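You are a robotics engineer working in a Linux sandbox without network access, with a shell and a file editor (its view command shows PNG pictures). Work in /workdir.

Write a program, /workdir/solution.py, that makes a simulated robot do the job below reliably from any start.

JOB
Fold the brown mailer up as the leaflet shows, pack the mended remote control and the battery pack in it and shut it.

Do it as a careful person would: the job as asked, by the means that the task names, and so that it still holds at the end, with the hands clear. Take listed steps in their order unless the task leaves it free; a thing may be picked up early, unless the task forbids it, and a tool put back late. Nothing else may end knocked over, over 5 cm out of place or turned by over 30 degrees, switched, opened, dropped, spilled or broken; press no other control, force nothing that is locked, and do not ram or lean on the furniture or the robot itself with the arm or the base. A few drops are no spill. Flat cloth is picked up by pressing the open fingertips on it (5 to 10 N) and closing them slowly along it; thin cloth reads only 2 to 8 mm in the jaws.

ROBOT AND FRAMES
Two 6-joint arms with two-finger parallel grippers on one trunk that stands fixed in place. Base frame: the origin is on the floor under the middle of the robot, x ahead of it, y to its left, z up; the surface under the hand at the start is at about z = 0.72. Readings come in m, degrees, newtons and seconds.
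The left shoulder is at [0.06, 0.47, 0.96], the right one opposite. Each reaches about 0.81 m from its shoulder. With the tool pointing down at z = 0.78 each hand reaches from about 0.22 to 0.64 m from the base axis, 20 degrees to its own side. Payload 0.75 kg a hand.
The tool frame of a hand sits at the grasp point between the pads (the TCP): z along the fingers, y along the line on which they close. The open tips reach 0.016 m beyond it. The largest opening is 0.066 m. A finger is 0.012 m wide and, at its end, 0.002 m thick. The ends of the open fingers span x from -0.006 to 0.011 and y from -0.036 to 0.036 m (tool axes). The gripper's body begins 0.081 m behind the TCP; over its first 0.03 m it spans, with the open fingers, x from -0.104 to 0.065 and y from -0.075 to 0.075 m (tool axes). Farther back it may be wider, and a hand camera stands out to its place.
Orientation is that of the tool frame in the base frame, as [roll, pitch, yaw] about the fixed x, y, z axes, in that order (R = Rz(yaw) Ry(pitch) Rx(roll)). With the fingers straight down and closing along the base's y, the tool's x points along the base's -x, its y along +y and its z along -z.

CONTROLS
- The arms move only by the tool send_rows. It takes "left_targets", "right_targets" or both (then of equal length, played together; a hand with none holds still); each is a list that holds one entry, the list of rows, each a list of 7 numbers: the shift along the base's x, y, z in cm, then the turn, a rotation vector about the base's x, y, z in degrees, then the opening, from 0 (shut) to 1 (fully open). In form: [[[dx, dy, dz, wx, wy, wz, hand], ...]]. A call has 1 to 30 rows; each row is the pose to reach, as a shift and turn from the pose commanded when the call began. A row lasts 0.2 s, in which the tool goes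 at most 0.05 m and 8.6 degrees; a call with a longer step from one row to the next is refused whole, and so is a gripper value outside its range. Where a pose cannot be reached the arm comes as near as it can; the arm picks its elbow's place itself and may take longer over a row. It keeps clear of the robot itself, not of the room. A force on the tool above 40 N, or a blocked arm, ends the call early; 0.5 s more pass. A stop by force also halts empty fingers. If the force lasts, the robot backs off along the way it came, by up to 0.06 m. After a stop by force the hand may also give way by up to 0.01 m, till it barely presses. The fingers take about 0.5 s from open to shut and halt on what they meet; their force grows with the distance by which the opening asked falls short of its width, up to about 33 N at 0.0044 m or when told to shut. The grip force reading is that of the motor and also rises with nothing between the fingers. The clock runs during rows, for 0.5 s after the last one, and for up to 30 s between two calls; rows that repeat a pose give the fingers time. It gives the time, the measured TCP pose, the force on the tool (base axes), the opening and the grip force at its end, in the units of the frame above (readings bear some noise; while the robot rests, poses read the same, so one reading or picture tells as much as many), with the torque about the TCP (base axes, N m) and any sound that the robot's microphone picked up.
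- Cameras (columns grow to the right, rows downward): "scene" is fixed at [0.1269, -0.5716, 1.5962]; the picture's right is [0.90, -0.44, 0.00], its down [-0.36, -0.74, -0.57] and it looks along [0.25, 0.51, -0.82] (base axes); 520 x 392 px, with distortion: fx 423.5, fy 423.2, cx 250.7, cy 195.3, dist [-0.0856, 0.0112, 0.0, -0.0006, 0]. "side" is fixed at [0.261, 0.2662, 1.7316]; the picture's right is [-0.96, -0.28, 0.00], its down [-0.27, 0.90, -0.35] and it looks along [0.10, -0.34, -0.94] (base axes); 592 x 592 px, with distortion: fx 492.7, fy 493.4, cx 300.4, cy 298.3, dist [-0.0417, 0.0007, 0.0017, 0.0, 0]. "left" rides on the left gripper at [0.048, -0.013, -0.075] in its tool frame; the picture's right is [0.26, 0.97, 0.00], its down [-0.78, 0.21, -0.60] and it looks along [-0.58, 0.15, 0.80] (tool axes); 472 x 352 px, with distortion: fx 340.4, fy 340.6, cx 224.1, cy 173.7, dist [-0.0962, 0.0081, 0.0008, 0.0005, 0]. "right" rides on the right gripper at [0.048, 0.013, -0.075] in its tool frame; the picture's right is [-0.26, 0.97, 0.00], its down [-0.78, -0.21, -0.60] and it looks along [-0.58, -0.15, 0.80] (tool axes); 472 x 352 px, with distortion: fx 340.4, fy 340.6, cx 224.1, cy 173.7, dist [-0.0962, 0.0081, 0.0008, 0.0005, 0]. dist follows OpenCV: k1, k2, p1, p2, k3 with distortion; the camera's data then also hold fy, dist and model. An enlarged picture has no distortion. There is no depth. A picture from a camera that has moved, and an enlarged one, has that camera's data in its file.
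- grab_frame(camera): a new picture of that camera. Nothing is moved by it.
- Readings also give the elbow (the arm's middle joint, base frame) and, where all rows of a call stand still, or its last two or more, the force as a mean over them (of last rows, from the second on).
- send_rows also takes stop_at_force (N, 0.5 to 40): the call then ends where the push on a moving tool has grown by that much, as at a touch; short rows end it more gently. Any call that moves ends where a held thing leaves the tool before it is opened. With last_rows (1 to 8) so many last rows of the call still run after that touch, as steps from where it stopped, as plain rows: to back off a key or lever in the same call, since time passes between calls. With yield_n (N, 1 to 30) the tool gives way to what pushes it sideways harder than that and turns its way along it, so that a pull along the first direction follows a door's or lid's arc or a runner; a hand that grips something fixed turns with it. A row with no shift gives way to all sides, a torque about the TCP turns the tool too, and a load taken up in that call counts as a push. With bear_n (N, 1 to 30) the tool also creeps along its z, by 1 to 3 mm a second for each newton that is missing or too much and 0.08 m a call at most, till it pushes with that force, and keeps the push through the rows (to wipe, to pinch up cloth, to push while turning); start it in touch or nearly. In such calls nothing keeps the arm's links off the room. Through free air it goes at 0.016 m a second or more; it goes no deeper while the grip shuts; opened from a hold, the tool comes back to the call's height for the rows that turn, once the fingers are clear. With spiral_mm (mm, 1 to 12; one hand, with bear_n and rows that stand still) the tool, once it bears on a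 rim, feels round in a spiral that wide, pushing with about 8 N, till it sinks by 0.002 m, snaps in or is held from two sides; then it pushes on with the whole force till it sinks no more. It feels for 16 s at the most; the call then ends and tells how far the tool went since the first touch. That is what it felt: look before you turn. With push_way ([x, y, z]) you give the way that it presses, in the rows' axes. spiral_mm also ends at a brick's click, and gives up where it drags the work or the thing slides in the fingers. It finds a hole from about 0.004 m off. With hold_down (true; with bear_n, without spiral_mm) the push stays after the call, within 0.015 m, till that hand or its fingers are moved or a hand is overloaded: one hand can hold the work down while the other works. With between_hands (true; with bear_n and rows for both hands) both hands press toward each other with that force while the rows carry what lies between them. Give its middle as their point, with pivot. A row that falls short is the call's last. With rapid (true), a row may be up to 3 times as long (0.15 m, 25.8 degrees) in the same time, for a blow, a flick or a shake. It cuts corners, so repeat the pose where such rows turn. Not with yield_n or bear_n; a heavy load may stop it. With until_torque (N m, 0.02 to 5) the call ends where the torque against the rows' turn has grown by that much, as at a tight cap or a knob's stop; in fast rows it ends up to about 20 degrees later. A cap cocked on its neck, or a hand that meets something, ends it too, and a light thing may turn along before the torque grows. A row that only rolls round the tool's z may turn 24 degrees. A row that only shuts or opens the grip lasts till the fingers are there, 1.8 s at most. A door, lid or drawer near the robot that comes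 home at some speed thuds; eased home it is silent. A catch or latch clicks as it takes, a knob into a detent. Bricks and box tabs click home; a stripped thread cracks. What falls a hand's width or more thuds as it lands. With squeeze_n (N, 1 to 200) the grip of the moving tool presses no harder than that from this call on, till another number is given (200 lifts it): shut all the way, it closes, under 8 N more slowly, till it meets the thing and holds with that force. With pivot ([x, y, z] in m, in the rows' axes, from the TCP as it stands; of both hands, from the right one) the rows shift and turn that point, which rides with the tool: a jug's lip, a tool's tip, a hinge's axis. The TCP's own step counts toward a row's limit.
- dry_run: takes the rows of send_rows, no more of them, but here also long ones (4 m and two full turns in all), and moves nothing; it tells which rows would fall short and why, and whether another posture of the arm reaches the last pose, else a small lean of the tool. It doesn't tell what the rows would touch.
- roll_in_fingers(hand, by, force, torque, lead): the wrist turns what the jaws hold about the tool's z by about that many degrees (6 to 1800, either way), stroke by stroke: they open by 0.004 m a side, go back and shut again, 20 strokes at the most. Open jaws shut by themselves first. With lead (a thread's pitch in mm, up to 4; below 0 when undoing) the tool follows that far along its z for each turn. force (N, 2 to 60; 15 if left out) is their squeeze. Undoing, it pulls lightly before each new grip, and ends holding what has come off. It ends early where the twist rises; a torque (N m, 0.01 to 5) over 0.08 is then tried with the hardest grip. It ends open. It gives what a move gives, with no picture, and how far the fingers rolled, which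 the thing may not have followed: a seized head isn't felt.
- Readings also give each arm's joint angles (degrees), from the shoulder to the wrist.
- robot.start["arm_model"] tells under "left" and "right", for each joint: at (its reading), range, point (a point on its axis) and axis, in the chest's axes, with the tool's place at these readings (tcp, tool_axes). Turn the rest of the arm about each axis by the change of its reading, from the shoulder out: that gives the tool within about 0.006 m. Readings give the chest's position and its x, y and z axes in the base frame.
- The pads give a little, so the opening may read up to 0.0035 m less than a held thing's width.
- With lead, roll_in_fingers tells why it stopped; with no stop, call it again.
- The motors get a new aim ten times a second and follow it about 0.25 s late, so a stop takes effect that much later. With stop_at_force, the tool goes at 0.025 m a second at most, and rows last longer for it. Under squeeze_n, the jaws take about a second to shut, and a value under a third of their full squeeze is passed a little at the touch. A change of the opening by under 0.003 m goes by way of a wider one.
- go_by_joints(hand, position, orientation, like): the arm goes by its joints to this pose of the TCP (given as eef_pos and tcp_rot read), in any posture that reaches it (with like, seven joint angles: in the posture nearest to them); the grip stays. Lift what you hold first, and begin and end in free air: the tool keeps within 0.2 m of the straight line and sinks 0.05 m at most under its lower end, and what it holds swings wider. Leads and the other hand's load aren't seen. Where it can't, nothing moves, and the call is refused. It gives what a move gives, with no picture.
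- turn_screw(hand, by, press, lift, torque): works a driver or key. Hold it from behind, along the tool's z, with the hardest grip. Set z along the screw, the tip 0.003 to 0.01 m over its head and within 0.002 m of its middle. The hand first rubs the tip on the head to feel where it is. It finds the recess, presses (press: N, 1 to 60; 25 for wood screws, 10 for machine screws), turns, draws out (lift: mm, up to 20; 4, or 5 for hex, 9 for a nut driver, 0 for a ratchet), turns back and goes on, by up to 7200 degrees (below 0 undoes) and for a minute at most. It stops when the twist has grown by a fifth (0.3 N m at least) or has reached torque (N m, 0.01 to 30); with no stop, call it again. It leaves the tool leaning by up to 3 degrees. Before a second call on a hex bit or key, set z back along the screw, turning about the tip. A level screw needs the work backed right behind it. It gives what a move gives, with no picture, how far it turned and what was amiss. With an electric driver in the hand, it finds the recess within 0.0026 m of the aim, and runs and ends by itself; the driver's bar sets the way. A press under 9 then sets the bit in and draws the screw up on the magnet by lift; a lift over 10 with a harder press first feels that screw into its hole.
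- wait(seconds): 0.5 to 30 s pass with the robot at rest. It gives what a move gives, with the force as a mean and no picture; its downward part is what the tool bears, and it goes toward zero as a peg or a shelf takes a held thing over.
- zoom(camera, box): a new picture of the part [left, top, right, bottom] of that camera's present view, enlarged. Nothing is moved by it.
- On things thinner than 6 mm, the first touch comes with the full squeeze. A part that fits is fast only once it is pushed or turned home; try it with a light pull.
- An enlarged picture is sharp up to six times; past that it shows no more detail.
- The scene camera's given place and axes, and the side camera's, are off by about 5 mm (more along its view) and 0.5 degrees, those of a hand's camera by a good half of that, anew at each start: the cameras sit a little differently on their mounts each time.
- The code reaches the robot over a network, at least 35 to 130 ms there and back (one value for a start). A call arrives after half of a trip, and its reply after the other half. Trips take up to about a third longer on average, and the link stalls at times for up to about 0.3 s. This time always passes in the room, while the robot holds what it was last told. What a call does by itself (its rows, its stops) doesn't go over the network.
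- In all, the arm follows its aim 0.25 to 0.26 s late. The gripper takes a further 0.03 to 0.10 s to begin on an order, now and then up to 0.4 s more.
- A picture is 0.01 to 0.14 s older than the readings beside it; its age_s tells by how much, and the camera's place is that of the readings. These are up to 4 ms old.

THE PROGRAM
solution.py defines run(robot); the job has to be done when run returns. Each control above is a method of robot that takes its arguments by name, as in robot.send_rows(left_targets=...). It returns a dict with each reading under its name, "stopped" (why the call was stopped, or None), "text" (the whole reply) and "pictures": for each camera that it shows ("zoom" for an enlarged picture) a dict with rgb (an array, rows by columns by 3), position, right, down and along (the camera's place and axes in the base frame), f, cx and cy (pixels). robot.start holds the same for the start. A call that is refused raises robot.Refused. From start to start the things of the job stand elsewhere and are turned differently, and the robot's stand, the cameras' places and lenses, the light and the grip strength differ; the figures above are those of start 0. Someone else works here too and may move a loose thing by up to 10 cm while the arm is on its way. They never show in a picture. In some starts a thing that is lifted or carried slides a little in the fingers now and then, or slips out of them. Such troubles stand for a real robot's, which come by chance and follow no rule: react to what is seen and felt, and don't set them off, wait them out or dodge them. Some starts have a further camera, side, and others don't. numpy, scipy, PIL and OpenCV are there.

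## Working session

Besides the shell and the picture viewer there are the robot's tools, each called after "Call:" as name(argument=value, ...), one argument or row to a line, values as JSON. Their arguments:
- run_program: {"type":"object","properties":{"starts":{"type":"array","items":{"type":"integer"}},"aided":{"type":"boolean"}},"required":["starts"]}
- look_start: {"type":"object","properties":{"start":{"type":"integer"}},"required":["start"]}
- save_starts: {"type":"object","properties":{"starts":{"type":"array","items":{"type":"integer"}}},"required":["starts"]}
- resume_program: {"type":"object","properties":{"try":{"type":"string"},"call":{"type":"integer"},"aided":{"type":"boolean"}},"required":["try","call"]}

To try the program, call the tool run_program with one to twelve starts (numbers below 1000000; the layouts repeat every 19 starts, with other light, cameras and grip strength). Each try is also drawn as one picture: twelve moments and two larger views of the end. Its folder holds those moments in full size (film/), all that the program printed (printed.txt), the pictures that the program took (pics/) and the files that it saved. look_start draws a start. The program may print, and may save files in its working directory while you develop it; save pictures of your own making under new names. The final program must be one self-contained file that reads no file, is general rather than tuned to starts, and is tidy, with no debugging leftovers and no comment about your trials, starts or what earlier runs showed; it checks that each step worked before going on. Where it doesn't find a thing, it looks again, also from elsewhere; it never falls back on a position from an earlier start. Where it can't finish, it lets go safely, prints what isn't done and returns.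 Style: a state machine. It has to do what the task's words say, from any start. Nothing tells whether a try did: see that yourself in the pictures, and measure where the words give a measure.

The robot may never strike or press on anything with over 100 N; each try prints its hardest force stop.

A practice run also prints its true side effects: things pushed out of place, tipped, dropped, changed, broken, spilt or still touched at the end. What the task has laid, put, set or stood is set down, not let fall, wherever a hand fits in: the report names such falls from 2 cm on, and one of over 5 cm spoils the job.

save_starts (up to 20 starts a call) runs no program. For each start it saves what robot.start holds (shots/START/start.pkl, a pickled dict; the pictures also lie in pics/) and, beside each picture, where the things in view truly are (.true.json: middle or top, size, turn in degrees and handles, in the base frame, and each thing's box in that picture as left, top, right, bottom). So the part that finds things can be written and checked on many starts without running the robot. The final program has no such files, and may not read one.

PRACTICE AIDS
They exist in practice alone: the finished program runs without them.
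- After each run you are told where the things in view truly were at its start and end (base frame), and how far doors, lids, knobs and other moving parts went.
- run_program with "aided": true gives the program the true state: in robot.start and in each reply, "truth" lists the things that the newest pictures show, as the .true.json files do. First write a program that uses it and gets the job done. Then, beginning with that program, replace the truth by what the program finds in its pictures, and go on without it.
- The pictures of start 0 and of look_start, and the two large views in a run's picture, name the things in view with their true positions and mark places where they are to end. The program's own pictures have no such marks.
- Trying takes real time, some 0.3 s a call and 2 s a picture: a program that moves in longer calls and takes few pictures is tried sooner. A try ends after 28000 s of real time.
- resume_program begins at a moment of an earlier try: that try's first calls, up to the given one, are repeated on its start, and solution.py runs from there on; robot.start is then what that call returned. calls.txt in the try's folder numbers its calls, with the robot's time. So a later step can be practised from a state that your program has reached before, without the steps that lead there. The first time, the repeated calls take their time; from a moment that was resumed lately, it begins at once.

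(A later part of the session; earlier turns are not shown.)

Call:
run_program(
  starts=[0,1,2,4],
  aided=true,
)

```text
start 0: the program crashed; ended at 5 s after 4 calls; force stops 0; side effects: none; picture: runs/074_start0/film.png
truly, at the start (base frame, m): brown mailer middle [0.339, 0.045, 0.721], turned -97.0 degrees; mended remote control middle [0.27, -0.321, 0.728], turned -86.0 degrees; brown mailer inside top [0.343, 0.044, 0.723], turned -97.0 degrees; battery pack middle [0.475, -0.362, 0.728], turned -88.0 degrees; brown mailer back wall middle [0.428, 0.034, 0.721], turned to -0.0 degrees (shut 90.0, open 0.0); brown mailer front wall middle [0.25, 0.055, 0.721], turned to 0.0 degrees (shut 90.0, open 0.0); brown mailer left outer wall middle [0.354, 0.173, 0.721], turned to -0.0 degrees (shut 90.0, open 0.0); brown mailer right outer wall middle [0.324, -0.083, 0.721], turned to -0.0 degrees (shut 90.0, open 0.0); brown mailer left back ear middle [0.441, 0.155, 0.721], turned to 0.0 degrees (shut 90.0, open 0.0); brown mailer right back ear middle [0.412, -0.086, 0.721], turned to 0.0 degrees (shut 90.0, open 0.0); brown mailer left front ear middle [0.265, 0.175, 0.721], turned to -0.0 degrees (shut 90.0, open 0.0); brown mailer left wall top middle [0.358, 0.206, 0.721], turned to 0.0 degrees (shut 90.0, open 0.0); brown mailer right front ear middle [0.237, -0.065, 0.721], turned to -0.0 degrees (shut 90.0, open 0.0); brown mailer lid middle [0.515, 0.024, 0.721], turned to -0.0 degrees (shut 90.0, open 0.0); brown mailer right wall top middle [0.32, -0.117, 0.721], turned to 0.0 degrees (shut 90.0, open 0.0); brown mailer right inner wall middle [0.316, -0.15, 0.721], turned to 0.0 degrees (shut 90.0, open 0.0)
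truly, at the end (base frame, m): brown mailer middle [0.339, 0.045, 0.721], turned -97.0 degrees; mended remote control middle [0.27, -0.321, 0.728], turned -86.0 degrees; brown mailer inside top [0.343, 0.044, 0.723], turned -97.0 degrees; battery pack middle [0.475, -0.362, 0.728], turned -88.0 degrees; brown mailer left inner wall middle [0.362, 0.239, 0.721], turned to 0.0 degrees (shut 90.0, open 0.0); brown mailer left wall top middle [0.358, 0.206, 0.721], turned to 0.0 degrees (shut 90.0, open 0.0); brown mailer left outer wall middle [0.354, 0.173, 0.721], turned to -0.0 degrees (shut 90.0, open 0.0); brown mailer right inner wall middle [0.316, -0.15, 0.721], turned to 0.0 degrees (shut 90.0, open 0.0); brown mailer left front ear middle [0.265, 0.175, 0.721], turned to -0.0 degrees (shut 90.0, open 0.0); brown mailer right wall top middle [0.32, -0.117, 0.721], turned to 0.0 degrees (shut 90.0, open 0.0); brown mailer left back ear middle [0.441, 0.155, 0.721], turned to 0.0 degrees (shut 90.0, open 0.0); brown mailer right outer wall middle [0.324, -0.083, 0.721], turned to -0.0 degrees (shut 90.0, open 0.0); brown mailer right back ear middle [0.412, -0.086, 0.721], turned to 0.0 degrees (shut 90.0, open 0.0); brown mailer right front ear middle [0.237, -0.065, 0.721], turned to -0.0 degrees (shut 90.0, open 0.0); brown mailer front wall middle [0.25, 0.055, 0.721], turned to 0.0 degrees (shut 90.0, open 0.0); brown mailer left lid wing middle [0.529, 0.133, 0.721], turned to 0.0 degrees (shut 90.0, open 0.0)
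truly, parts that move: brown mailer back wall turns from 90 (shut) to 0 (open) degrees: -0 at the start, -0 to -0 on the way, -0 at the end; brown mailer front wall turns from 90 (shut) to 0 (open) degrees: 0 at the start, 0 to 0 on the way, 0 at the end; brown mailer left outer wall turns from 90 (shut) to 0 (open) degrees: -0 at the start, -0 to -0 on the way, -0 at the end; brown mailer right outer wall turns from 90 (shut) to 0 (open) degrees: -0 at the start, -0 to -0 on the way, -0 at the end; brown mailer left back ear turns from 90 (shut) to 0 (open) degrees: 0 at the start, 0 to 0 on the way, 0 at the end; brown mailer right back ear turns from 90 (shut) to 0 (open) degrees: 0 at the start, 0 to 0 on the way, 0 at the end; brown mailer left front ear turns from 90 (shut) to 0 (open) degrees: -0 at the start, -0 to -0 on the way, -0 at the end; brown mailer left wall top turns from 90 (shut) to 0 (open) degrees: 0 at the start, 0 to 0 on the way, 0 at the end
Traceback (most recent call last):
  File "solution.py", line 1647, in run
    job.survey(); job.look()
    ~~~~~~~~~~^^
  File "solution.py", line 1613, in survey
    views=_survey(s)
  File "solution.py", line 1019, in survey
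    scene = self.picture()
  File "solution.py", line 996, in picture
    self.body.take(reply)
    ~~~~~~~~~~~~~~^^^^^^^
  File "solution.py", line 270, in take
    arm.read(reply)
    ~~~~~~~~^^^^^^^
  File "solution.py", line 103, in read
    rough = np.radians(reply[name + "_joint angles"])[[0, 1, 3, 4, 5, 6]] * self.signs
                       ~~~~~^^^^^^^^^^^^^^^^^^^^^^^^
KeyError: 'left_joint angles'

start 1: the program crashed; ended at 5 s after 4 calls; force stops 0; side effects: none; picture: runs/074_start1/film.png
truly, at the start (base frame, m): brown mailer middle [0.324, -0.006, 0.721], turned -129.0 degrees; mended remote control middle [0.304, -0.343, 0.728], turned -63.0 degrees; brown mailer inside top [0.327, -0.008, 0.723], turned -129.0 degrees; battery pack middle [0.454, -0.37, 0.728], turned -108.0 degrees; brown mailer front wall middle [0.255, 0.05, 0.721], turned to 0.0 degrees (shut 90.0, open 0.0); brown mailer right outer wall middle [0.244, -0.106, 0.721], turned to -0.0 degrees (shut 90.0, open 0.0); brown mailer right front ear middle [0.18, -0.045, 0.721], turned to -0.0 degrees (shut 90.0, open 0.0); brown mailer back wall middle [0.394, -0.061, 0.721], turned to -0.0 degrees (shut 90.0, open 0.0); brown mailer right wall top middle [0.223, -0.133, 0.721], turned to 0.0 degrees (shut 90.0, open 0.0); brown mailer right back ear middle [0.318, -0.155, 0.721], turned to 0.0 degrees (shut 90.0, open 0.0); brown mailer left outer wall middle [0.405, 0.095, 0.721], turned to -0.0 degrees (shut 90.0, open 0.0); brown mailer left front ear middle [0.331, 0.144, 0.721], turned to -0.0 degrees (shut 90.0, open 0.0); brown mailer right inner wall middle [0.202, -0.159, 0.721], turned to 0.0 degrees (shut 90.0, open 0.0); brown mailer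 left back ear middle [0.469, 0.034, 0.721], turned to 0.0 degrees (shut 90.0, open 0.0); brown mailer left wall top middle [0.426, 0.122, 0.721], turned to 0.0 degrees (shut 90.0, open 0.0); brown mailer right lid wing middle [0.395, -0.202, 0.721], turned to 0.0 degrees (shut 90.0, open 0.0)
truly, at the end (base frame, m): brown mailer middle [0.324, -0.006, 0.721], turned -129.0 degrees; mended remote control middle [0.304, -0.343, 0.728], turned -63.0 degrees; brown mailer inside top [0.327, -0.008, 0.723], turned -129.0 degrees; battery pack middle [0.454, -0.37, 0.728], turned -108.0 degrees; brown mailer right lid wing middle [0.395, -0.202, 0.721], turned to 0.0 degrees (shut 90.0, open 0.0); brown mailer right back ear middle [0.318, -0.155, 0.721], turned to 0.0 degrees (shut 90.0, open 0.0); brown mailer left front ear middle [0.331, 0.144, 0.721], turned to -0.0 degrees (shut 90.0, open 0.0); brown mailer right wall top middle [0.223, -0.133, 0.721], turned to 0.0 degrees (shut 90.0, open 0.0); brown mailer right inner wall middle [0.202, -0.159, 0.721], turned to 0.0 degrees (shut 90.0, open 0.0); brown mailer left inner wall middle [0.447, 0.148, 0.721], turned to 0.0 degrees (shut 90.0, open 0.0); brown mailer left wall top middle [0.426, 0.122, 0.721], turned to 0.0 degrees (shut 90.0, open 0.0); brown mailer right outer wall middle [0.244, -0.106, 0.721], turned to -0.0 degrees (shut 90.0, open 0.0); brown mailer left outer wall middle [0.405, 0.095, 0.721], turned to -0.0 degrees (shut 90.0, open 0.0); brown mailer lid middle [0.463, -0.116, 0.721], turned to -0.0 degrees (shut 90.0, open 0.0); brown mailer back wall middle [0.394, -0.061, 0.721], turned to -0.0 degrees (shut 90.0, open 0.0); brown mailer front wall middle [0.255, 0.05, 0.721], turned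 to 0.0 degrees (shut 90.0, open 0.0)
truly, parts that move: brown mailer front wall turns from 90 (shut) to 0 (open) degrees: 0 at the start, 0 to 0 on the way, 0 at the end; brown mailer right outer wall turns from 90 (shut) to 0 (open) degrees: -0 at the start, -0 to -0 on the way, -0 at the end; brown mailer right front ear turns from 90 (shut) to 0 (open) degrees: -0 at the start, -0 to -0 on the way, -0 at the end; brown mailer back wall turns from 90 (shut) to 0 (open) degrees: -0 at the start, -0 to -0 on the way, -0 at the end; brown mailer right wall top turns from 90 (shut) to 0 (open) degrees: 0 at the start, 0 to 0 on the way, 0 at the end; brown mailer right back ear turns from 90 (shut) to 0 (open) degrees: 0 at the start, 0 to 0 on the way, 0 at the end; brown mailer left outer wall turns from 90 (shut) to 0 (open) degrees: -0 at the start, -0 to -0 on the way, -0 at the end; brown mailer left front ear turns from 90 (shut) to 0 (open) degrees: -0 at the start, -0 to -0 on the way, -0 at the end
Traceback (most recent call last):
  File "solution.py", line 1647, in run
    job.survey(); job.look()
    ~~~~~~~~~~^^
  File "solution.py", line 1613, in survey
    views=_survey(s)
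  File "solution.py", line 1019, in survey
    scene = self.picture()
  File "solution.py", line 996, in picture
    self.body.take(reply)
    ~~~~~~~~~~~~~~^^^^^^^
  File "solution.py", line 270, in take
    arm.read(reply)
    ~~~~~~~~^^^^^^^
  File "solution.py", line 103, in read
    rough = np.radians(reply[name + "_joint angles"])[[0, 1, 3, 4, 5, 6]] * self.signs
                       ~~~~~^^^^^^^^^^^^^^^^^^^^^^^^
KeyError: 'left_joint angles'

start 2: the program crashed; ended at 5 s after 4 calls; force stops 0; side effects: none; picture: runs/074_start2/film.png
truly, at the start (base frame, m): brown mailer middle [0.326, 0.012, 0.721], turned -55.0 degrees; mended remote control middle [0.248, -0.323, 0.728], turned -93.0 degrees; brown mailer inside top [0.329, 0.014, 0.723], turned -55.0 degrees; battery pack middle [0.473, -0.335, 0.728], turned -110.0 degrees; brown mailer back wall middle [0.399, 0.064, 0.721], turned to -0.0 degrees (shut 90.0, open 0.0); brown mailer front wall middle [0.253, -0.04, 0.721], turned to 0.0 degrees (shut 90.0, open 0.0); brown mailer right outer wall middle [0.401, -0.093, 0.721], turned to -0.0 degrees (shut 90.0, open 0.0); brown mailer right back ear middle [0.468, -0.036, 0.721], turned to 0.0 degrees (shut 90.0, open 0.0); brown mailer left outer wall middle [0.251, 0.117, 0.721], turned to -0.0 degrees (shut 90.0, open 0.0); brown mailer left back ear middle [0.327, 0.162, 0.721], turned to 0.0 degrees (shut 90.0, open 0.0); brown mailer lid middle [0.47, 0.115, 0.721], turned to -0.0 degrees (shut 90.0, open 0.0); brown mailer right wall top middle [0.42, -0.121, 0.721], turned to 0.0 degrees (shut 90.0, open 0.0); brown mailer right front ear middle [0.324, -0.138, 0.721], turned to -0.0 degrees (shut 90.0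, open 0.0); brown mailer left wall top middle [0.231, 0.145, 0.721], turned to 0.0 degrees (shut 90.0, open 0.0); brown mailer left front ear middle [0.184, 0.059, 0.721], turned to -0.0 degrees (shut 90.0, open 0.0); brown mailer right lid wing middle [0.535, 0.026, 0.721], turned to 0.0 degrees (shut 90.0, open 0.0)
truly, at the end (base frame, m): brown mailer middle [0.326, 0.012, 0.721], turned -55.0 degrees; mended remote control middle [0.248, -0.323, 0.728], turned -93.0 degrees; brown mailer inside top [0.329, 0.014, 0.723], turned -55.0 degrees; battery pack middle [0.473, -0.335, 0.728], turned -110.0 degrees; brown mailer left back ear middle [0.327, 0.162, 0.721], turned to 0.0 degrees (shut 90.0, open 0.0); brown mailer left lid wing middle [0.408, 0.205, 0.721], turned to 0.0 degrees (shut 90.0, open 0.0); brown mailer right front ear middle [0.324, -0.138, 0.721], turned to -0.0 degrees (shut 90.0, open 0.0); brown mailer left wall top middle [0.231, 0.145, 0.721], turned to 0.0 degrees (shut 90.0, open 0.0); brown mailer left inner wall middle [0.212, 0.172, 0.721], turned to 0.0 degrees (shut 90.0, open 0.0); brown mailer left outer wall middle [0.251, 0.117, 0.721], turned to -0.0 degrees (shut 90.0, open 0.0); brown mailer right inner wall middle [0.44, -0.148, 0.721], turned to 0.0 degrees (shut 90.0, open 0.0); brown mailer right wall top middle [0.42, -0.121, 0.721], turned to 0.0 degrees (shut 90.0, open 0.0); brown mailer right outer wall middle [0.401, -0.093, 0.721], turned to -0.0 degrees (shut 90.0, open 0.0); brown mailer lid middle [0.47, 0.115, 0.721], turned to -0.0 degrees (shut 90.0, open 0.0); brown mailer back wall middle [0.399, 0.064, 0.721], turned to -0.0 degrees (shut 90.0, open 0.0); brown mailer tuck flap middle [0.539, 0.164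, 0.721], turned to -0.0 degrees (shut 90.0, open 0.0)
truly, parts that move: brown mailer back wall turns from 90 (shut) to 0 (open) degrees: -0 at the start, -0 to -0 on the way, -0 at the end; brown mailer front wall turns from 90 (shut) to 0 (open) degrees: 0 at the start, 0 to 0 on the way, 0 at the end; brown mailer right outer wall turns from 90 (shut) to 0 (open) degrees: -0 at the start, -0 to -0 on the way, -0 at the end; brown mailer right back ear turns from 90 (shut) to 0 (open) degrees: 0 at the start, 0 to 0 on the way, 0 at the end; brown mailer left outer wall turns from 90 (shut) to 0 (open) degrees: -0 at the start, -0 to -0 on the way, -0 at the end; brown mailer left back ear turns from 90 (shut) to 0 (open) degrees: 0 at the start, 0 to 0 on the way, 0 at the end; brown mailer lid turns from 90 (shut) to 0 (open) degrees: -0 at the start, -0 to -0 on the way, -0 at the end; brown mailer right wall top turns from 90 (shut) to 0 (open) degrees: 0 at the start, 0 to 0 on the way, 0 at the end
Traceback (most recent call last):
  File "solution.py", line 1647, in run
    job.survey(); job.look()
    ~~~~~~~~~~^^
  File "solution.py", line 1613, in survey
    views=_survey(s)
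  File "solution.py", line 1019, in survey
    scene = self.picture()
  File "solution.py", line 996, in picture
    self.body.take(reply)
    ~~~~~~~~~~~~~~^^^^^^^
  File "solution.py", line 270, in take
    arm.read(reply)
    ~~~~~~~~^^^^^^^
  File "solution.py", line 103, in read
    rough = np.radians(reply[name + "_joint angles"])[[0, 1, 3, 4, 5, 6]] * self.signs
                       ~~~~~^^^^^^^^^^^^^^^^^^^^^^^^
KeyError: 'left_joint angles'

start 4: the program crashed; ended at 5 s after 4 calls; force stops 0; side effects: none; picture: runs/074_start4/film.png
truly, at the start (base frame, m): brown mailer middle [0.281, 0.007, 0.721], turned -89.0 degrees; mended remote control middle [0.332, -0.328, 0.728], turned -115.0 degrees; brown mailer inside top [0.285, 0.007, 0.723], turned -89.0 degrees; battery pack middle [0.486, -0.394, 0.728], turned -116.0 degrees; brown mailer back wall middle [0.37, 0.008, 0.721], turned to -0.0 degrees (shut 90.0, open 0.0); brown mailer front wall middle [0.192, 0.005, 0.721], turned to 0.0 degrees (shut 90.0, open 0.0); brown mailer right outer wall middle [0.283, -0.122, 0.721], turned to -0.0 degrees (shut 90.0, open 0.0); brown mailer left outer wall middle [0.279, 0.136, 0.721], turned to -0.0 degrees (shut 90.0, open 0.0); brown mailer right back ear middle [0.371, -0.113, 0.721], turned to 0.0 degrees (shut 90.0, open 0.0); brown mailer right front ear middle [0.194, -0.116, 0.721], turned to -0.0 degrees (shut 90.0, open 0.0); brown mailer right inner wall middle [0.284, -0.19, 0.721], turned to 0.0 degrees (shut 90.0, open 0.0); brown mailer left back ear middle [0.367, 0.129, 0.721], turned to 0.0 degrees (shut 90.0, open 0.0); brown mailer right wall top middle [0.283, -0.156, 0.721], turned to 0.0 degrees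 (shut 90.0, open 0.0); brown mailer left front ear middle [0.191, 0.126, 0.721], turned to -0.0 degrees (shut 90.0, open 0.0); brown mailer lid middle [0.458, 0.009, 0.721], turned to -0.0 degrees (shut 90.0, open 0.0); brown mailer left wall top middle [0.278, 0.169, 0.721], turned to 0.0 degrees (shut 90.0, open 0.0)
truly, at the end (base frame, m): brown mailer middle [0.281, 0.007, 0.721], turned -89.0 degrees; mended remote control middle [0.332, -0.328, 0.728], turned -115.0 degrees; brown mailer inside top [0.285, 0.007, 0.723], turned -89.0 degrees; battery pack middle [0.486, -0.394, 0.728], turned -116.0 degrees; brown mailer left inner wall middle [0.278, 0.203, 0.721], turned to 0.0 degrees (shut 90.0, open 0.0); brown mailer right inner wall middle [0.284, -0.19, 0.721], turned to 0.0 degrees (shut 90.0, open 0.0); brown mailer left wall top middle [0.278, 0.169, 0.721], turned to 0.0 degrees (shut 90.0, open 0.0); brown mailer right wall top middle [0.283, -0.156, 0.721], turned to 0.0 degrees (shut 90.0, open 0.0); brown mailer left back ear middle [0.367, 0.129, 0.721], turned to 0.0 degrees (shut 90.0, open 0.0); brown mailer left outer wall middle [0.279, 0.136, 0.721], turned to -0.0 degrees (shut 90.0, open 0.0); brown mailer right outer wall middle [0.283, -0.122, 0.721], turned to -0.0 degrees (shut 90.0, open 0.0); brown mailer right back ear middle [0.371, -0.113, 0.721], turned to 0.0 degrees (shut 90.0, open 0.0); brown mailer left lid wing middle [0.458, 0.119, 0.721], turned to 0.0 degrees (shut 90.0, open 0.0); brown mailer left front ear middle [0.191, 0.126, 0.721], turned to -0.0 degrees (shut 90.0, open 0.0); brown mailer right front ear middle [0.194, -0.116, 0.721], turned to -0.0 degrees (shut 90.0, open 0.0); brown mailer right lid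 wing middle [0.461, -0.1, 0.721], turned to 0.0 degrees (shut 90.0, open 0.0)
truly, parts that move: brown mailer back wall turns from 90 (shut) to 0 (open) degrees: -0 at the start, -0 to -0 on the way, -0 at the end; brown mailer front wall turns from 90 (shut) to 0 (open) degrees: 0 at the start, 0 to 0 on the way, 0 at the end; brown mailer right outer wall turns from 90 (shut) to 0 (open) degrees: -0 at the start, -0 to -0 on the way, -0 at the end; brown mailer left outer wall turns from 90 (shut) to 0 (open) degrees: -0 at the start, -0 to -0 on the way, -0 at the end; brown mailer right back ear turns from 90 (shut) to 0 (open) degrees: 0 at the start, 0 to 0 on the way, 0 at the end; brown mailer right front ear turns from 90 (shut) to 0 (open) degrees: -0 at the start, -0 to -0 on the way, -0 at the end; brown mailer right inner wall turns from 90 (shut) to 0 (open) degrees: 0 at the start, 0 to 0 on the way, 0 at the end; brown mailer left back ear turns from 90 (shut) to 0 (open) degrees: 0 at the start, 0 to 0 on the way, 0 at the end
Traceback (most recent call last):
  File "solution.py", line 1647, in run
    job.survey(); job.look()
    ~~~~~~~~~~^^
  File "solution.py", line 1613, in survey
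    views=_survey(s)
  File "solution.py", line 1019, in survey
    scene = self.picture()
  File "solution.py", line 996, in picture
    self.body.take(reply)
    ~~~~~~~~~~~~~~^^^^^^^
  File "solution.py", line 270, in take
    arm.read(reply)
    ~~~~~~~~^^^^^^^
  File "solution.py", line 103, in read
    rough = np.radians(reply[name + "_joint angles"])[[0, 1, 3, 4, 5, 6]] * self.signs
                       ~~~~~^^^^^^^^^^^^^^^^^^^^^^^^
KeyError: 'left_joint angles'
```

```bash
cd /workdir && ls src dev && wc -l src/*.py && cat src/a_base.py
```

```text
dev:
a3.py
a3b.py
a3c.py
a3d.py
a4.py
a5.py
cal0.py
dry.py
dry2.py
e1.py
e10.py
e11.py
e12.py
e13.py
e14.py
e15.py
e16.py
e17.py
e18.py
e19.py
e2.py
e20.py
e21.py
e22.py
e23.py
e24.py
e25.py
e26.py
e27.py
e28.py
e29.py
e3.py
e30.py
e31.py
e32.py
e33.py
e34.py
e35.py
e36.py
e37.py
e38.py
e39.py
e4.py
e40.py
e41.py
e42.py
e43.py
e44.py
e45.py
e5.py
e6.py
e7.py
e8.py
e9.py
flat.py
g1.py
g2.py
g3.py
g4.py
g5.py
g6.py
g7.py
g8.py
g9.py
geo.py
geo0.py
h.py
kin.py
lib.py
mk.py
mk.sh
mk2.py
mont.py
prim.py
prim_old.py
rect.py
t1.py
x2.py
x3.py
xlib.py

src:
a_base.py
b_model.py
c_move.py
d_see.py
e_hands.py
f_job.py
z_run.py
  356 src/a_base.py
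  154 src/b_model.py
  199 src/c_move.py
  256 src/d_see.py
  348 src/e_hands.py
  221 src/f_job.py
    4 src/z_run.py
 1538 total
import re
from collections import Counter

import numpy as np
import cv2
from scipy.spatial.transform import Rotation

TABLE = 0.72
HANDS = ("left", "right")
X, Y, Z = np.eye(3)


class Trouble(Exception):
    """A step did not work out."""


class GiveUp(Exception):
    """A step has failed too often."""


class Slip(Trouble):
    """What a hand carried has left it."""


# ---------------------------------------------------------------- geometry

def unit(v):
    v = np.asarray(v, float)
    return v / np.linalg.norm(v)


def spin(vector):
    """Rotation matrix of a rotation vector in radians."""
    return cv2.Rodrigues(np.asarray(vector, float))[0]


def turn(axis, degrees):
    return spin(np.asarray(axis, float) * np.radians(degrees))


def log_turn(R):
    return Rotation.from_matrix(R).as_rotvec()


def tool_axes(along, closing):
    """Tool frame with the fingers along one direction, closing along another."""
    z = unit(along)
    y = unit(closing - z * np.dot(closing, z))
    return np.column_stack([np.cross(y, z), y, z])


def rot_z(a):
    c, s = np.cos(a), np.sin(a)
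    return np.array([[c, -s, 0], [s, c, 0], [0, 0, 1.0]])


def rot_y(a):
    c, s = np.cos(a), np.sin(a)
    return np.array([[c, 0, s], [0, 1.0, 0], [-s, 0, c]])


def wrap(a):
    return (a + np.pi) % (2 * np.pi) - np.pi


DOWN = tool_axes(-Z, Y)


# ---------------------------------------------------------------- the arms

UPPER_ARM = np.array([0.05955, 0.0, 0.3])
FOREARM, HAND_LENGTH = 0.3, 0.1997
TIP = np.array([0.0025, 0.0, 0.016])        # middle of the fingertips, from the TCP
FULL_OPENING = 0.066
JOINT_LOW = np.radians([-175, -104, 2, -175, -105, -175])
JOINT_HIGH = np.radians([175, 70, 178, 175, 126, 175])
STIFFNESS = np.array([80.0, 280.0, 160.0, 25.0, 60.0, 10.0])        # N m per radian
SAG = np.radians([0, 0.125, 0.115, 0.85, 0.5, 0])                    # per N m of weight
SLACK = np.radians([0.28, 0.17, 0.42, 0.17, 0.15, 0.35])             # friction band
SLACK_PER_LOAD = np.radians([0, 0.062, 0, 0, 0, 0])


class Arm:
    """One arm: its kinematics, their calibration and its friction."""

    def __init__(self, name, reply):
        self.name = name
        self.side = 1 if name == "left" else -1
        self.signs = np.array([-1, 1, 1, -1, 1, -1]) if name == "left" else np.ones(6)
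        self.shoulder = np.array([0.06, 0.47 * self.side, 0.96])
        self.offsets, self.stand, self.mount = np.zeros((3, 6))
        self.leaning = np.zeros(6)      # which way each joint last moved
        self.trim = np.zeros(6)         # correction learnt from the readings
        self.push = np.zeros(3)
        self.grip = 1.0
        self.lost = True                # the commanded pose is known only roughly
        self.read(reply)
        self.goal = self.q.copy()
        self.aim = self.chain(self.q)[:2]

    def read(self, reply):
        name = self.name
        rough = np.radians(reply[name + "_joint angles"])[[0, 1, 3, 4, 5, 6]] * self.signs
        self.tcp = np.array(reply[name + "_eef_pos"], float)
        self.axes = Rotation.from_euler("xyz", reply[name + "_tcp_rot"], degrees=True).as_matrix()
        fine = self.solve(self.tcp, self.axes, rough)
        self.q = fine if fine is not None and np.abs(fine - rough).max() < 0.02 else rough
        self.opening = reply[name + "_opening"]
        self.force = np.array(reply[name + "_wrist_force"], float)

    def chain(self, q):
        """TCP, tool axes, and a point and the axis of each joint."""
        waist = rot_z(q[0])
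        upper = waist @ rot_y(q[1])
        fore = upper @ rot_y(q[2])
        rolled = fore @ rot_z(q[3])
        R = rolled @ rot_y(q[4]) @ rot_z(q[5])
        elbow = self.shoulder + upper @ UPPER_ARM
        wrist = elbow + fore[:, 2] * FOREARM
        points = np.array([self.shoulder, self.shoulder, elbow, wrist, wrist, wrist])
        axes = np.array([Z, waist[:, 1], waist[:, 1], fore[:, 2], rolled[:, 1], R[:, 2]])
        return wrist + R[:, 2] * HAND_LENGTH, R, points, axes

    def solve(self, tcp, R, near=None):
        """Joint angles for a TCP pose, or None where it is out of reach."""
        w = tcp - R[:, 2] * HAND_LENGTH - self.shoulder
        upper, kink = np.linalg.norm(UPPER_ARM), np.arctan2(UPPER_ARM[0], UPPER_ARM[2])
        c = (w @ w - upper ** 2 - FOREARM ** 2) / (2 * upper * FOREARM)
        if abs(c) > 1:
            return None
        bend = np.arccos(c)
        lift = np.arctan2(np.hypot(w[0], w[1]), w[2]) - np.arctan2(FOREARM * np.sin(bend), upper + FOREARM * c)
        waist = np.arctan2(w[1], w[0])
        M = (rot_z(waist) @ rot_y(lift + bend)).T @ R
        q = np.array([waist, lift - kink, bend + kink, np.arctan2(M[1, 2], M[0, 2]),
                      np.arccos(np.clip(M[2, 2], -1, 1)), np.arctan2(M[2, 1], -M[2, 0])])
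        if near is not None:
            other = np.r_[q[:3], wrap(q[3] + np.pi), -q[4], wrap(q[5] + np.pi)]
            if np.abs(other - near).sum() < np.abs(q - near).sum():
                return other
        return q

    def pose(self, q=None):
        """True place of the fingertips and true tool axes."""
        tcp, R = self.chain((self.q if q is None else q) + self.offsets)[:2]
        tilt = spin(self.stand[3:])
        return self.shoulder + self.stand[:3] + tilt @ (tcp + R @ TIP - self.shoulder), tilt @ R

    def joints_for(self, tip, R):
        """Readings at which the fingertips truly have this pose, or None."""
        tilt = spin(self.stand[3:]).T
        q = self.solve(self.shoulder + tilt @ (tip - R @ TIP - self.shoulder - self.stand[:3]), tilt @ R)
        return None if q is None else q - self.offsets

    def room(self, tip, R):
        """Degrees left to the nearest joint limit or to the stretched wrist."""
        q = self.joints_for(tip, R)
        if q is None:
            return -90.0
        return np.degrees(min((q - JOINT_LOW).min(), (JOINT_HIGH - q).min(), q[4] - 0.1, q[2] - 0.35))

    def weight(self, q):
        """Torque of the arm's own weight on each joint."""
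        _, R, points, axes = self.chain(q)
        elbow, wrist = points[2], points[3]
        torque = np.zeros(6)
        for mass, centre, n in ((0.97, 0.3 * self.shoulder + 0.7 * elbow, 2), (0.85, 0.6 * elbow + 0.4 * wrist, 3),
                                (0.45, 0.25 * elbow + 0.75 * wrist, 4), (0.72, wrist + R @ [-0.01, 0, 0.1], 6)):
            arm = centre - points[:n]
            torque[:n] += 9.81 * mass * (arm[:, 0] * axes[:n, 1] - arm[:, 1] * axes[:n, 0])
        return torque

    def jacobian(self, q):
        tcp, R, points, axes = self.chain(q)
        return np.cross(axes, tcp + R @ TIP - points).T

    def command(self, q, push):
        """TCP pose to ask for, so that the arm comes to rest at q and pushes with this force."""
        load, effort = self.weight(q), self.jacobian(q).T @ push
        self.leaning = np.clip(self.leaning + (q - self.goal) / np.radians(0.15), -1, 1)
        self.goal, self.push = q, push
        self.slack = SLACK + SLACK_PER_LOAD * np.abs(load - effort)
        return self.chain(q - SAG * load + self.slack * self.leaning + self.trim + effort / STIFFNESS)[:2]

    def miss(self):
        """Where the fingertips are, from where they were to go."""
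        return self.pose()[0] - self.pose(self.goal)[0]

    def correct(self):
        """Trim the command by what the joints fell short."""
        short = self.goal - self.q
        wrong = np.abs(short) > np.radians([0.07, 0.07, 0.08, 0.25, 0.2, 0.5])
        back = wrong & (short * self.leaning < 0)
        self.leaning = np.where(back, np.sign(short), self.leaning)
        self.trim += np.where(wrong, short, 0) - 0.6 * back * self.slack * np.sign(short)
        self.trim = np.clip(self.trim, -0.025, 0.025)


class Way:
    """Rows for one hand, built piece by piece from where it was last sent."""

    def __init__(self, arm):
        self.arm = arm
        self.q, self.grip, self.push = arm.goal, arm.grip, arm.push
        self.tip, self.R = arm.pose(arm.goal)
        self.rows = []

    def add(self, q):
        if q is None or (q < JOINT_LOW).any() or (q > JOINT_HIGH).any() or np.abs(q - self.q).max() > 1.0:
            raise Trouble("the %s arm cannot reach there" % self.arm.name)
        (first, before), (last, after) = self.arm.chain(self.q)[:2], self.arm.chain(q)[:2]
        n = int(max(np.linalg.norm(last - first) / 0.09, np.linalg.norm(log_turn(after @ before.T)) / 0.33)) + 1
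        self.rows += [(self.q + (q - self.q) * (k + 1) / n, self.grip, self.push) for k in range(n)]
        self.q = q

    def to(self, tip=None, R=None, grip=None, push=None, step=0.025, degrees=6.0):
        """Go straight to a pose of the fingertips."""
        tip = self.tip if tip is None else np.asarray(tip, float)
        R = self.R if R is None else R
        start, end = self.push, self.push if push is None else np.asarray(push, float)
        self.grip = self.grip if grip is None else grip
        about = log_turn(R @ self.R.T)
        n = int(max(np.linalg.norm(tip - self.tip) / step, np.degrees(np.linalg.norm(about)) / degrees) + 0.999) or 1
        for s in np.arange(1, n + 1) / n:
            self.push = start + (end - start) * s
            self.add(self.arm.joints_for(self.tip + (tip - self.tip) * s, spin(about * s) @ self.R))
        self.tip, self.R = tip, R
        return self

    def by(self, shift, **more):
        return self.to(self.tip + shift, **more)

    def stay(self, rows=1):
        for _ in range(rows):
            self.add(self.q)
        return self

    def swing(self, tip, R, grip=None):
        """Go to a pose through free air, the fingertips straight, the wrist by its joints."""
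        tip = np.asarray(tip, float)
        first, last = self.q, self.arm.joints_for(tip, R)
        if last is None:
            raise Trouble("the %s arm cannot reach there" % self.arm.name)
        self.grip = self.grip if grip is None else grip
        n = int(max(np.linalg.norm(tip - self.tip) / 0.06, np.abs(last - first).max() / 0.24) + 2)
        for s in np.arange(1, n + 1) / n:
            s = 0.5 * s + 0.25 * (1 - np.cos(np.pi * s))
            q = first + (last - first) * s
            for _ in range(3):
                error = self.tip + (tip - self.tip) * s - self.arm.pose(q)[0]
                q[:3] += np.linalg.lstsq(self.arm.jacobian(q)[:, :3], error, rcond=1e-2)[0]
            self.add(q)
        self.tip, self.R = tip, R
        return self


class Body:
    """Both arms, and the calls that move them."""

    def __init__(self, robot):
        self.robot = robot
        self.arms = {name: Arm(name, robot.start) for name in HANDS}
        self.left, self.right = self.arms["left"], self.arms["right"]
        self.reply = robot.start
        self.clicks, self.carrying = 0, False

    def take(self, reply):
        self.reply = reply
        for arm in self.arms.values():
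            arm.read(reply)
        self.clicks += reply["text"].lower().count("click")

    def steer(self, arm, tcp, R):
        """Command a pose outright, so that the commanded pose is known exactly afterwards."""
        like = np.insert(np.degrees(arm.goal * arm.signs), 2, 0.0)
        self.take(self.robot.go_by_joints(hand=arm.name, position=tcp.tolist(), like=like.tolist(),
                                          orientation=Rotation.from_matrix(R).as_euler("xyz", degrees=True).tolist()))
        arm.aim, arm.lost = (tcp, R), False

    def regain(self, arm):
        """Make sure of the commanded pose of a hand that stands in free air."""
        if arm.lost or np.linalg.norm(arm.miss()) > 0.008:
            arm.trim[:] = 0
            self.steer(arm, *arm.command(arm.goal, np.zeros(3)))

    def send(self, ways, first, **options):
        """Send up to 30 rows in one call; tell how many of them ran."""
        targets, aims, long_rows = {}, {}, False
        for way in ways:
            arm, rows = way.arm, []
            before = arm.aim
            for q, grip, push in way.rows[first:first + 30]:
                tcp, R = arm.command(q, push)
                rows.append([*((tcp - arm.aim[0]) * 100), *np.degrees(log_turn(R @ arm.aim[1].T)), grip])
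                long_rows |= np.linalg.norm(tcp - before[0]) > 0.049
                long_rows |= np.linalg.norm(log_turn(R @ before[1].T)) > 0.148
                before, arm.grip = (tcp, R), grip
            targets[arm.name + "_targets"] = [np.array(rows).tolist()]
            aims[arm] = before
        if long_rows:
            targets["rapid"] = True
        self.take(self.robot.send_rows(**targets, **options))
        for arm, aim in aims.items():
            arm.aim = aim
        stop = self.reply["stopped"] or ""
        if not stop and "out of reach" not in self.reply["text"]:
            return len(rows)
        row = re.search(r"row (\d+)", stop)
        done = int(row.group(1)) if row else len(rows)
        for way in ways:
            way.arm.goal, way.arm.grip, way.arm.push = way.rows[first + done - 1]
        self.resume(aims, stop)
        return done

    def resume(self, moving, stop):
        """After a call that was cut short the robot commands both hands to where they are: take them up from there."""
        harmless = "left the tool" in stop or not stop
        idle = [arm for arm in self.arms.values() if stop and arm not in moving]
        for arm in idle:
            arm.aim, arm.lost = (arm.tcp, arm.axes), True
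        if idle and harmless:
            self.play(Way(idle[0]).stay())
        for arm in moving:
            self.steer(arm, *(arm.command(arm.goal, arm.push) if harmless else arm.command(arm.q, np.zeros(3))))
        if not harmless:
            raise Trouble(stop)
        if stop and self.carrying:
            raise Slip(stop)

    def play(self, *ways, **options):
        """Send the rows of one or two hands."""
        count, first = max(len(way.rows) for way in ways), 0
        for way in ways:
            way.stay(count - len(way.rows))
        while first < count:
            first += self.send(ways, first, **options)

    def settle(self, *arms, within=0.001, tries=3):
        """Bring hands that stand in free air closely to where they were sent."""
        for _ in range(tries):
            off = [arm for arm in arms if np.linalg.norm(arm.miss()) > within]
            if not off:
                return
            for arm in off:
                arm.correct()
            self.play(*[Way(arm).stay() for arm in off])

    def go(self, *ways, within=0.001):
        """Play rows that end in free air, and settle there."""
        for way in ways:
            way.arm.trim *= 0.5
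        self.play(*ways)
        self.settle(*[way.arm for way in ways], within=within)

    def wait(self, seconds):
        self.take(self.robot.wait(seconds=seconds))
```

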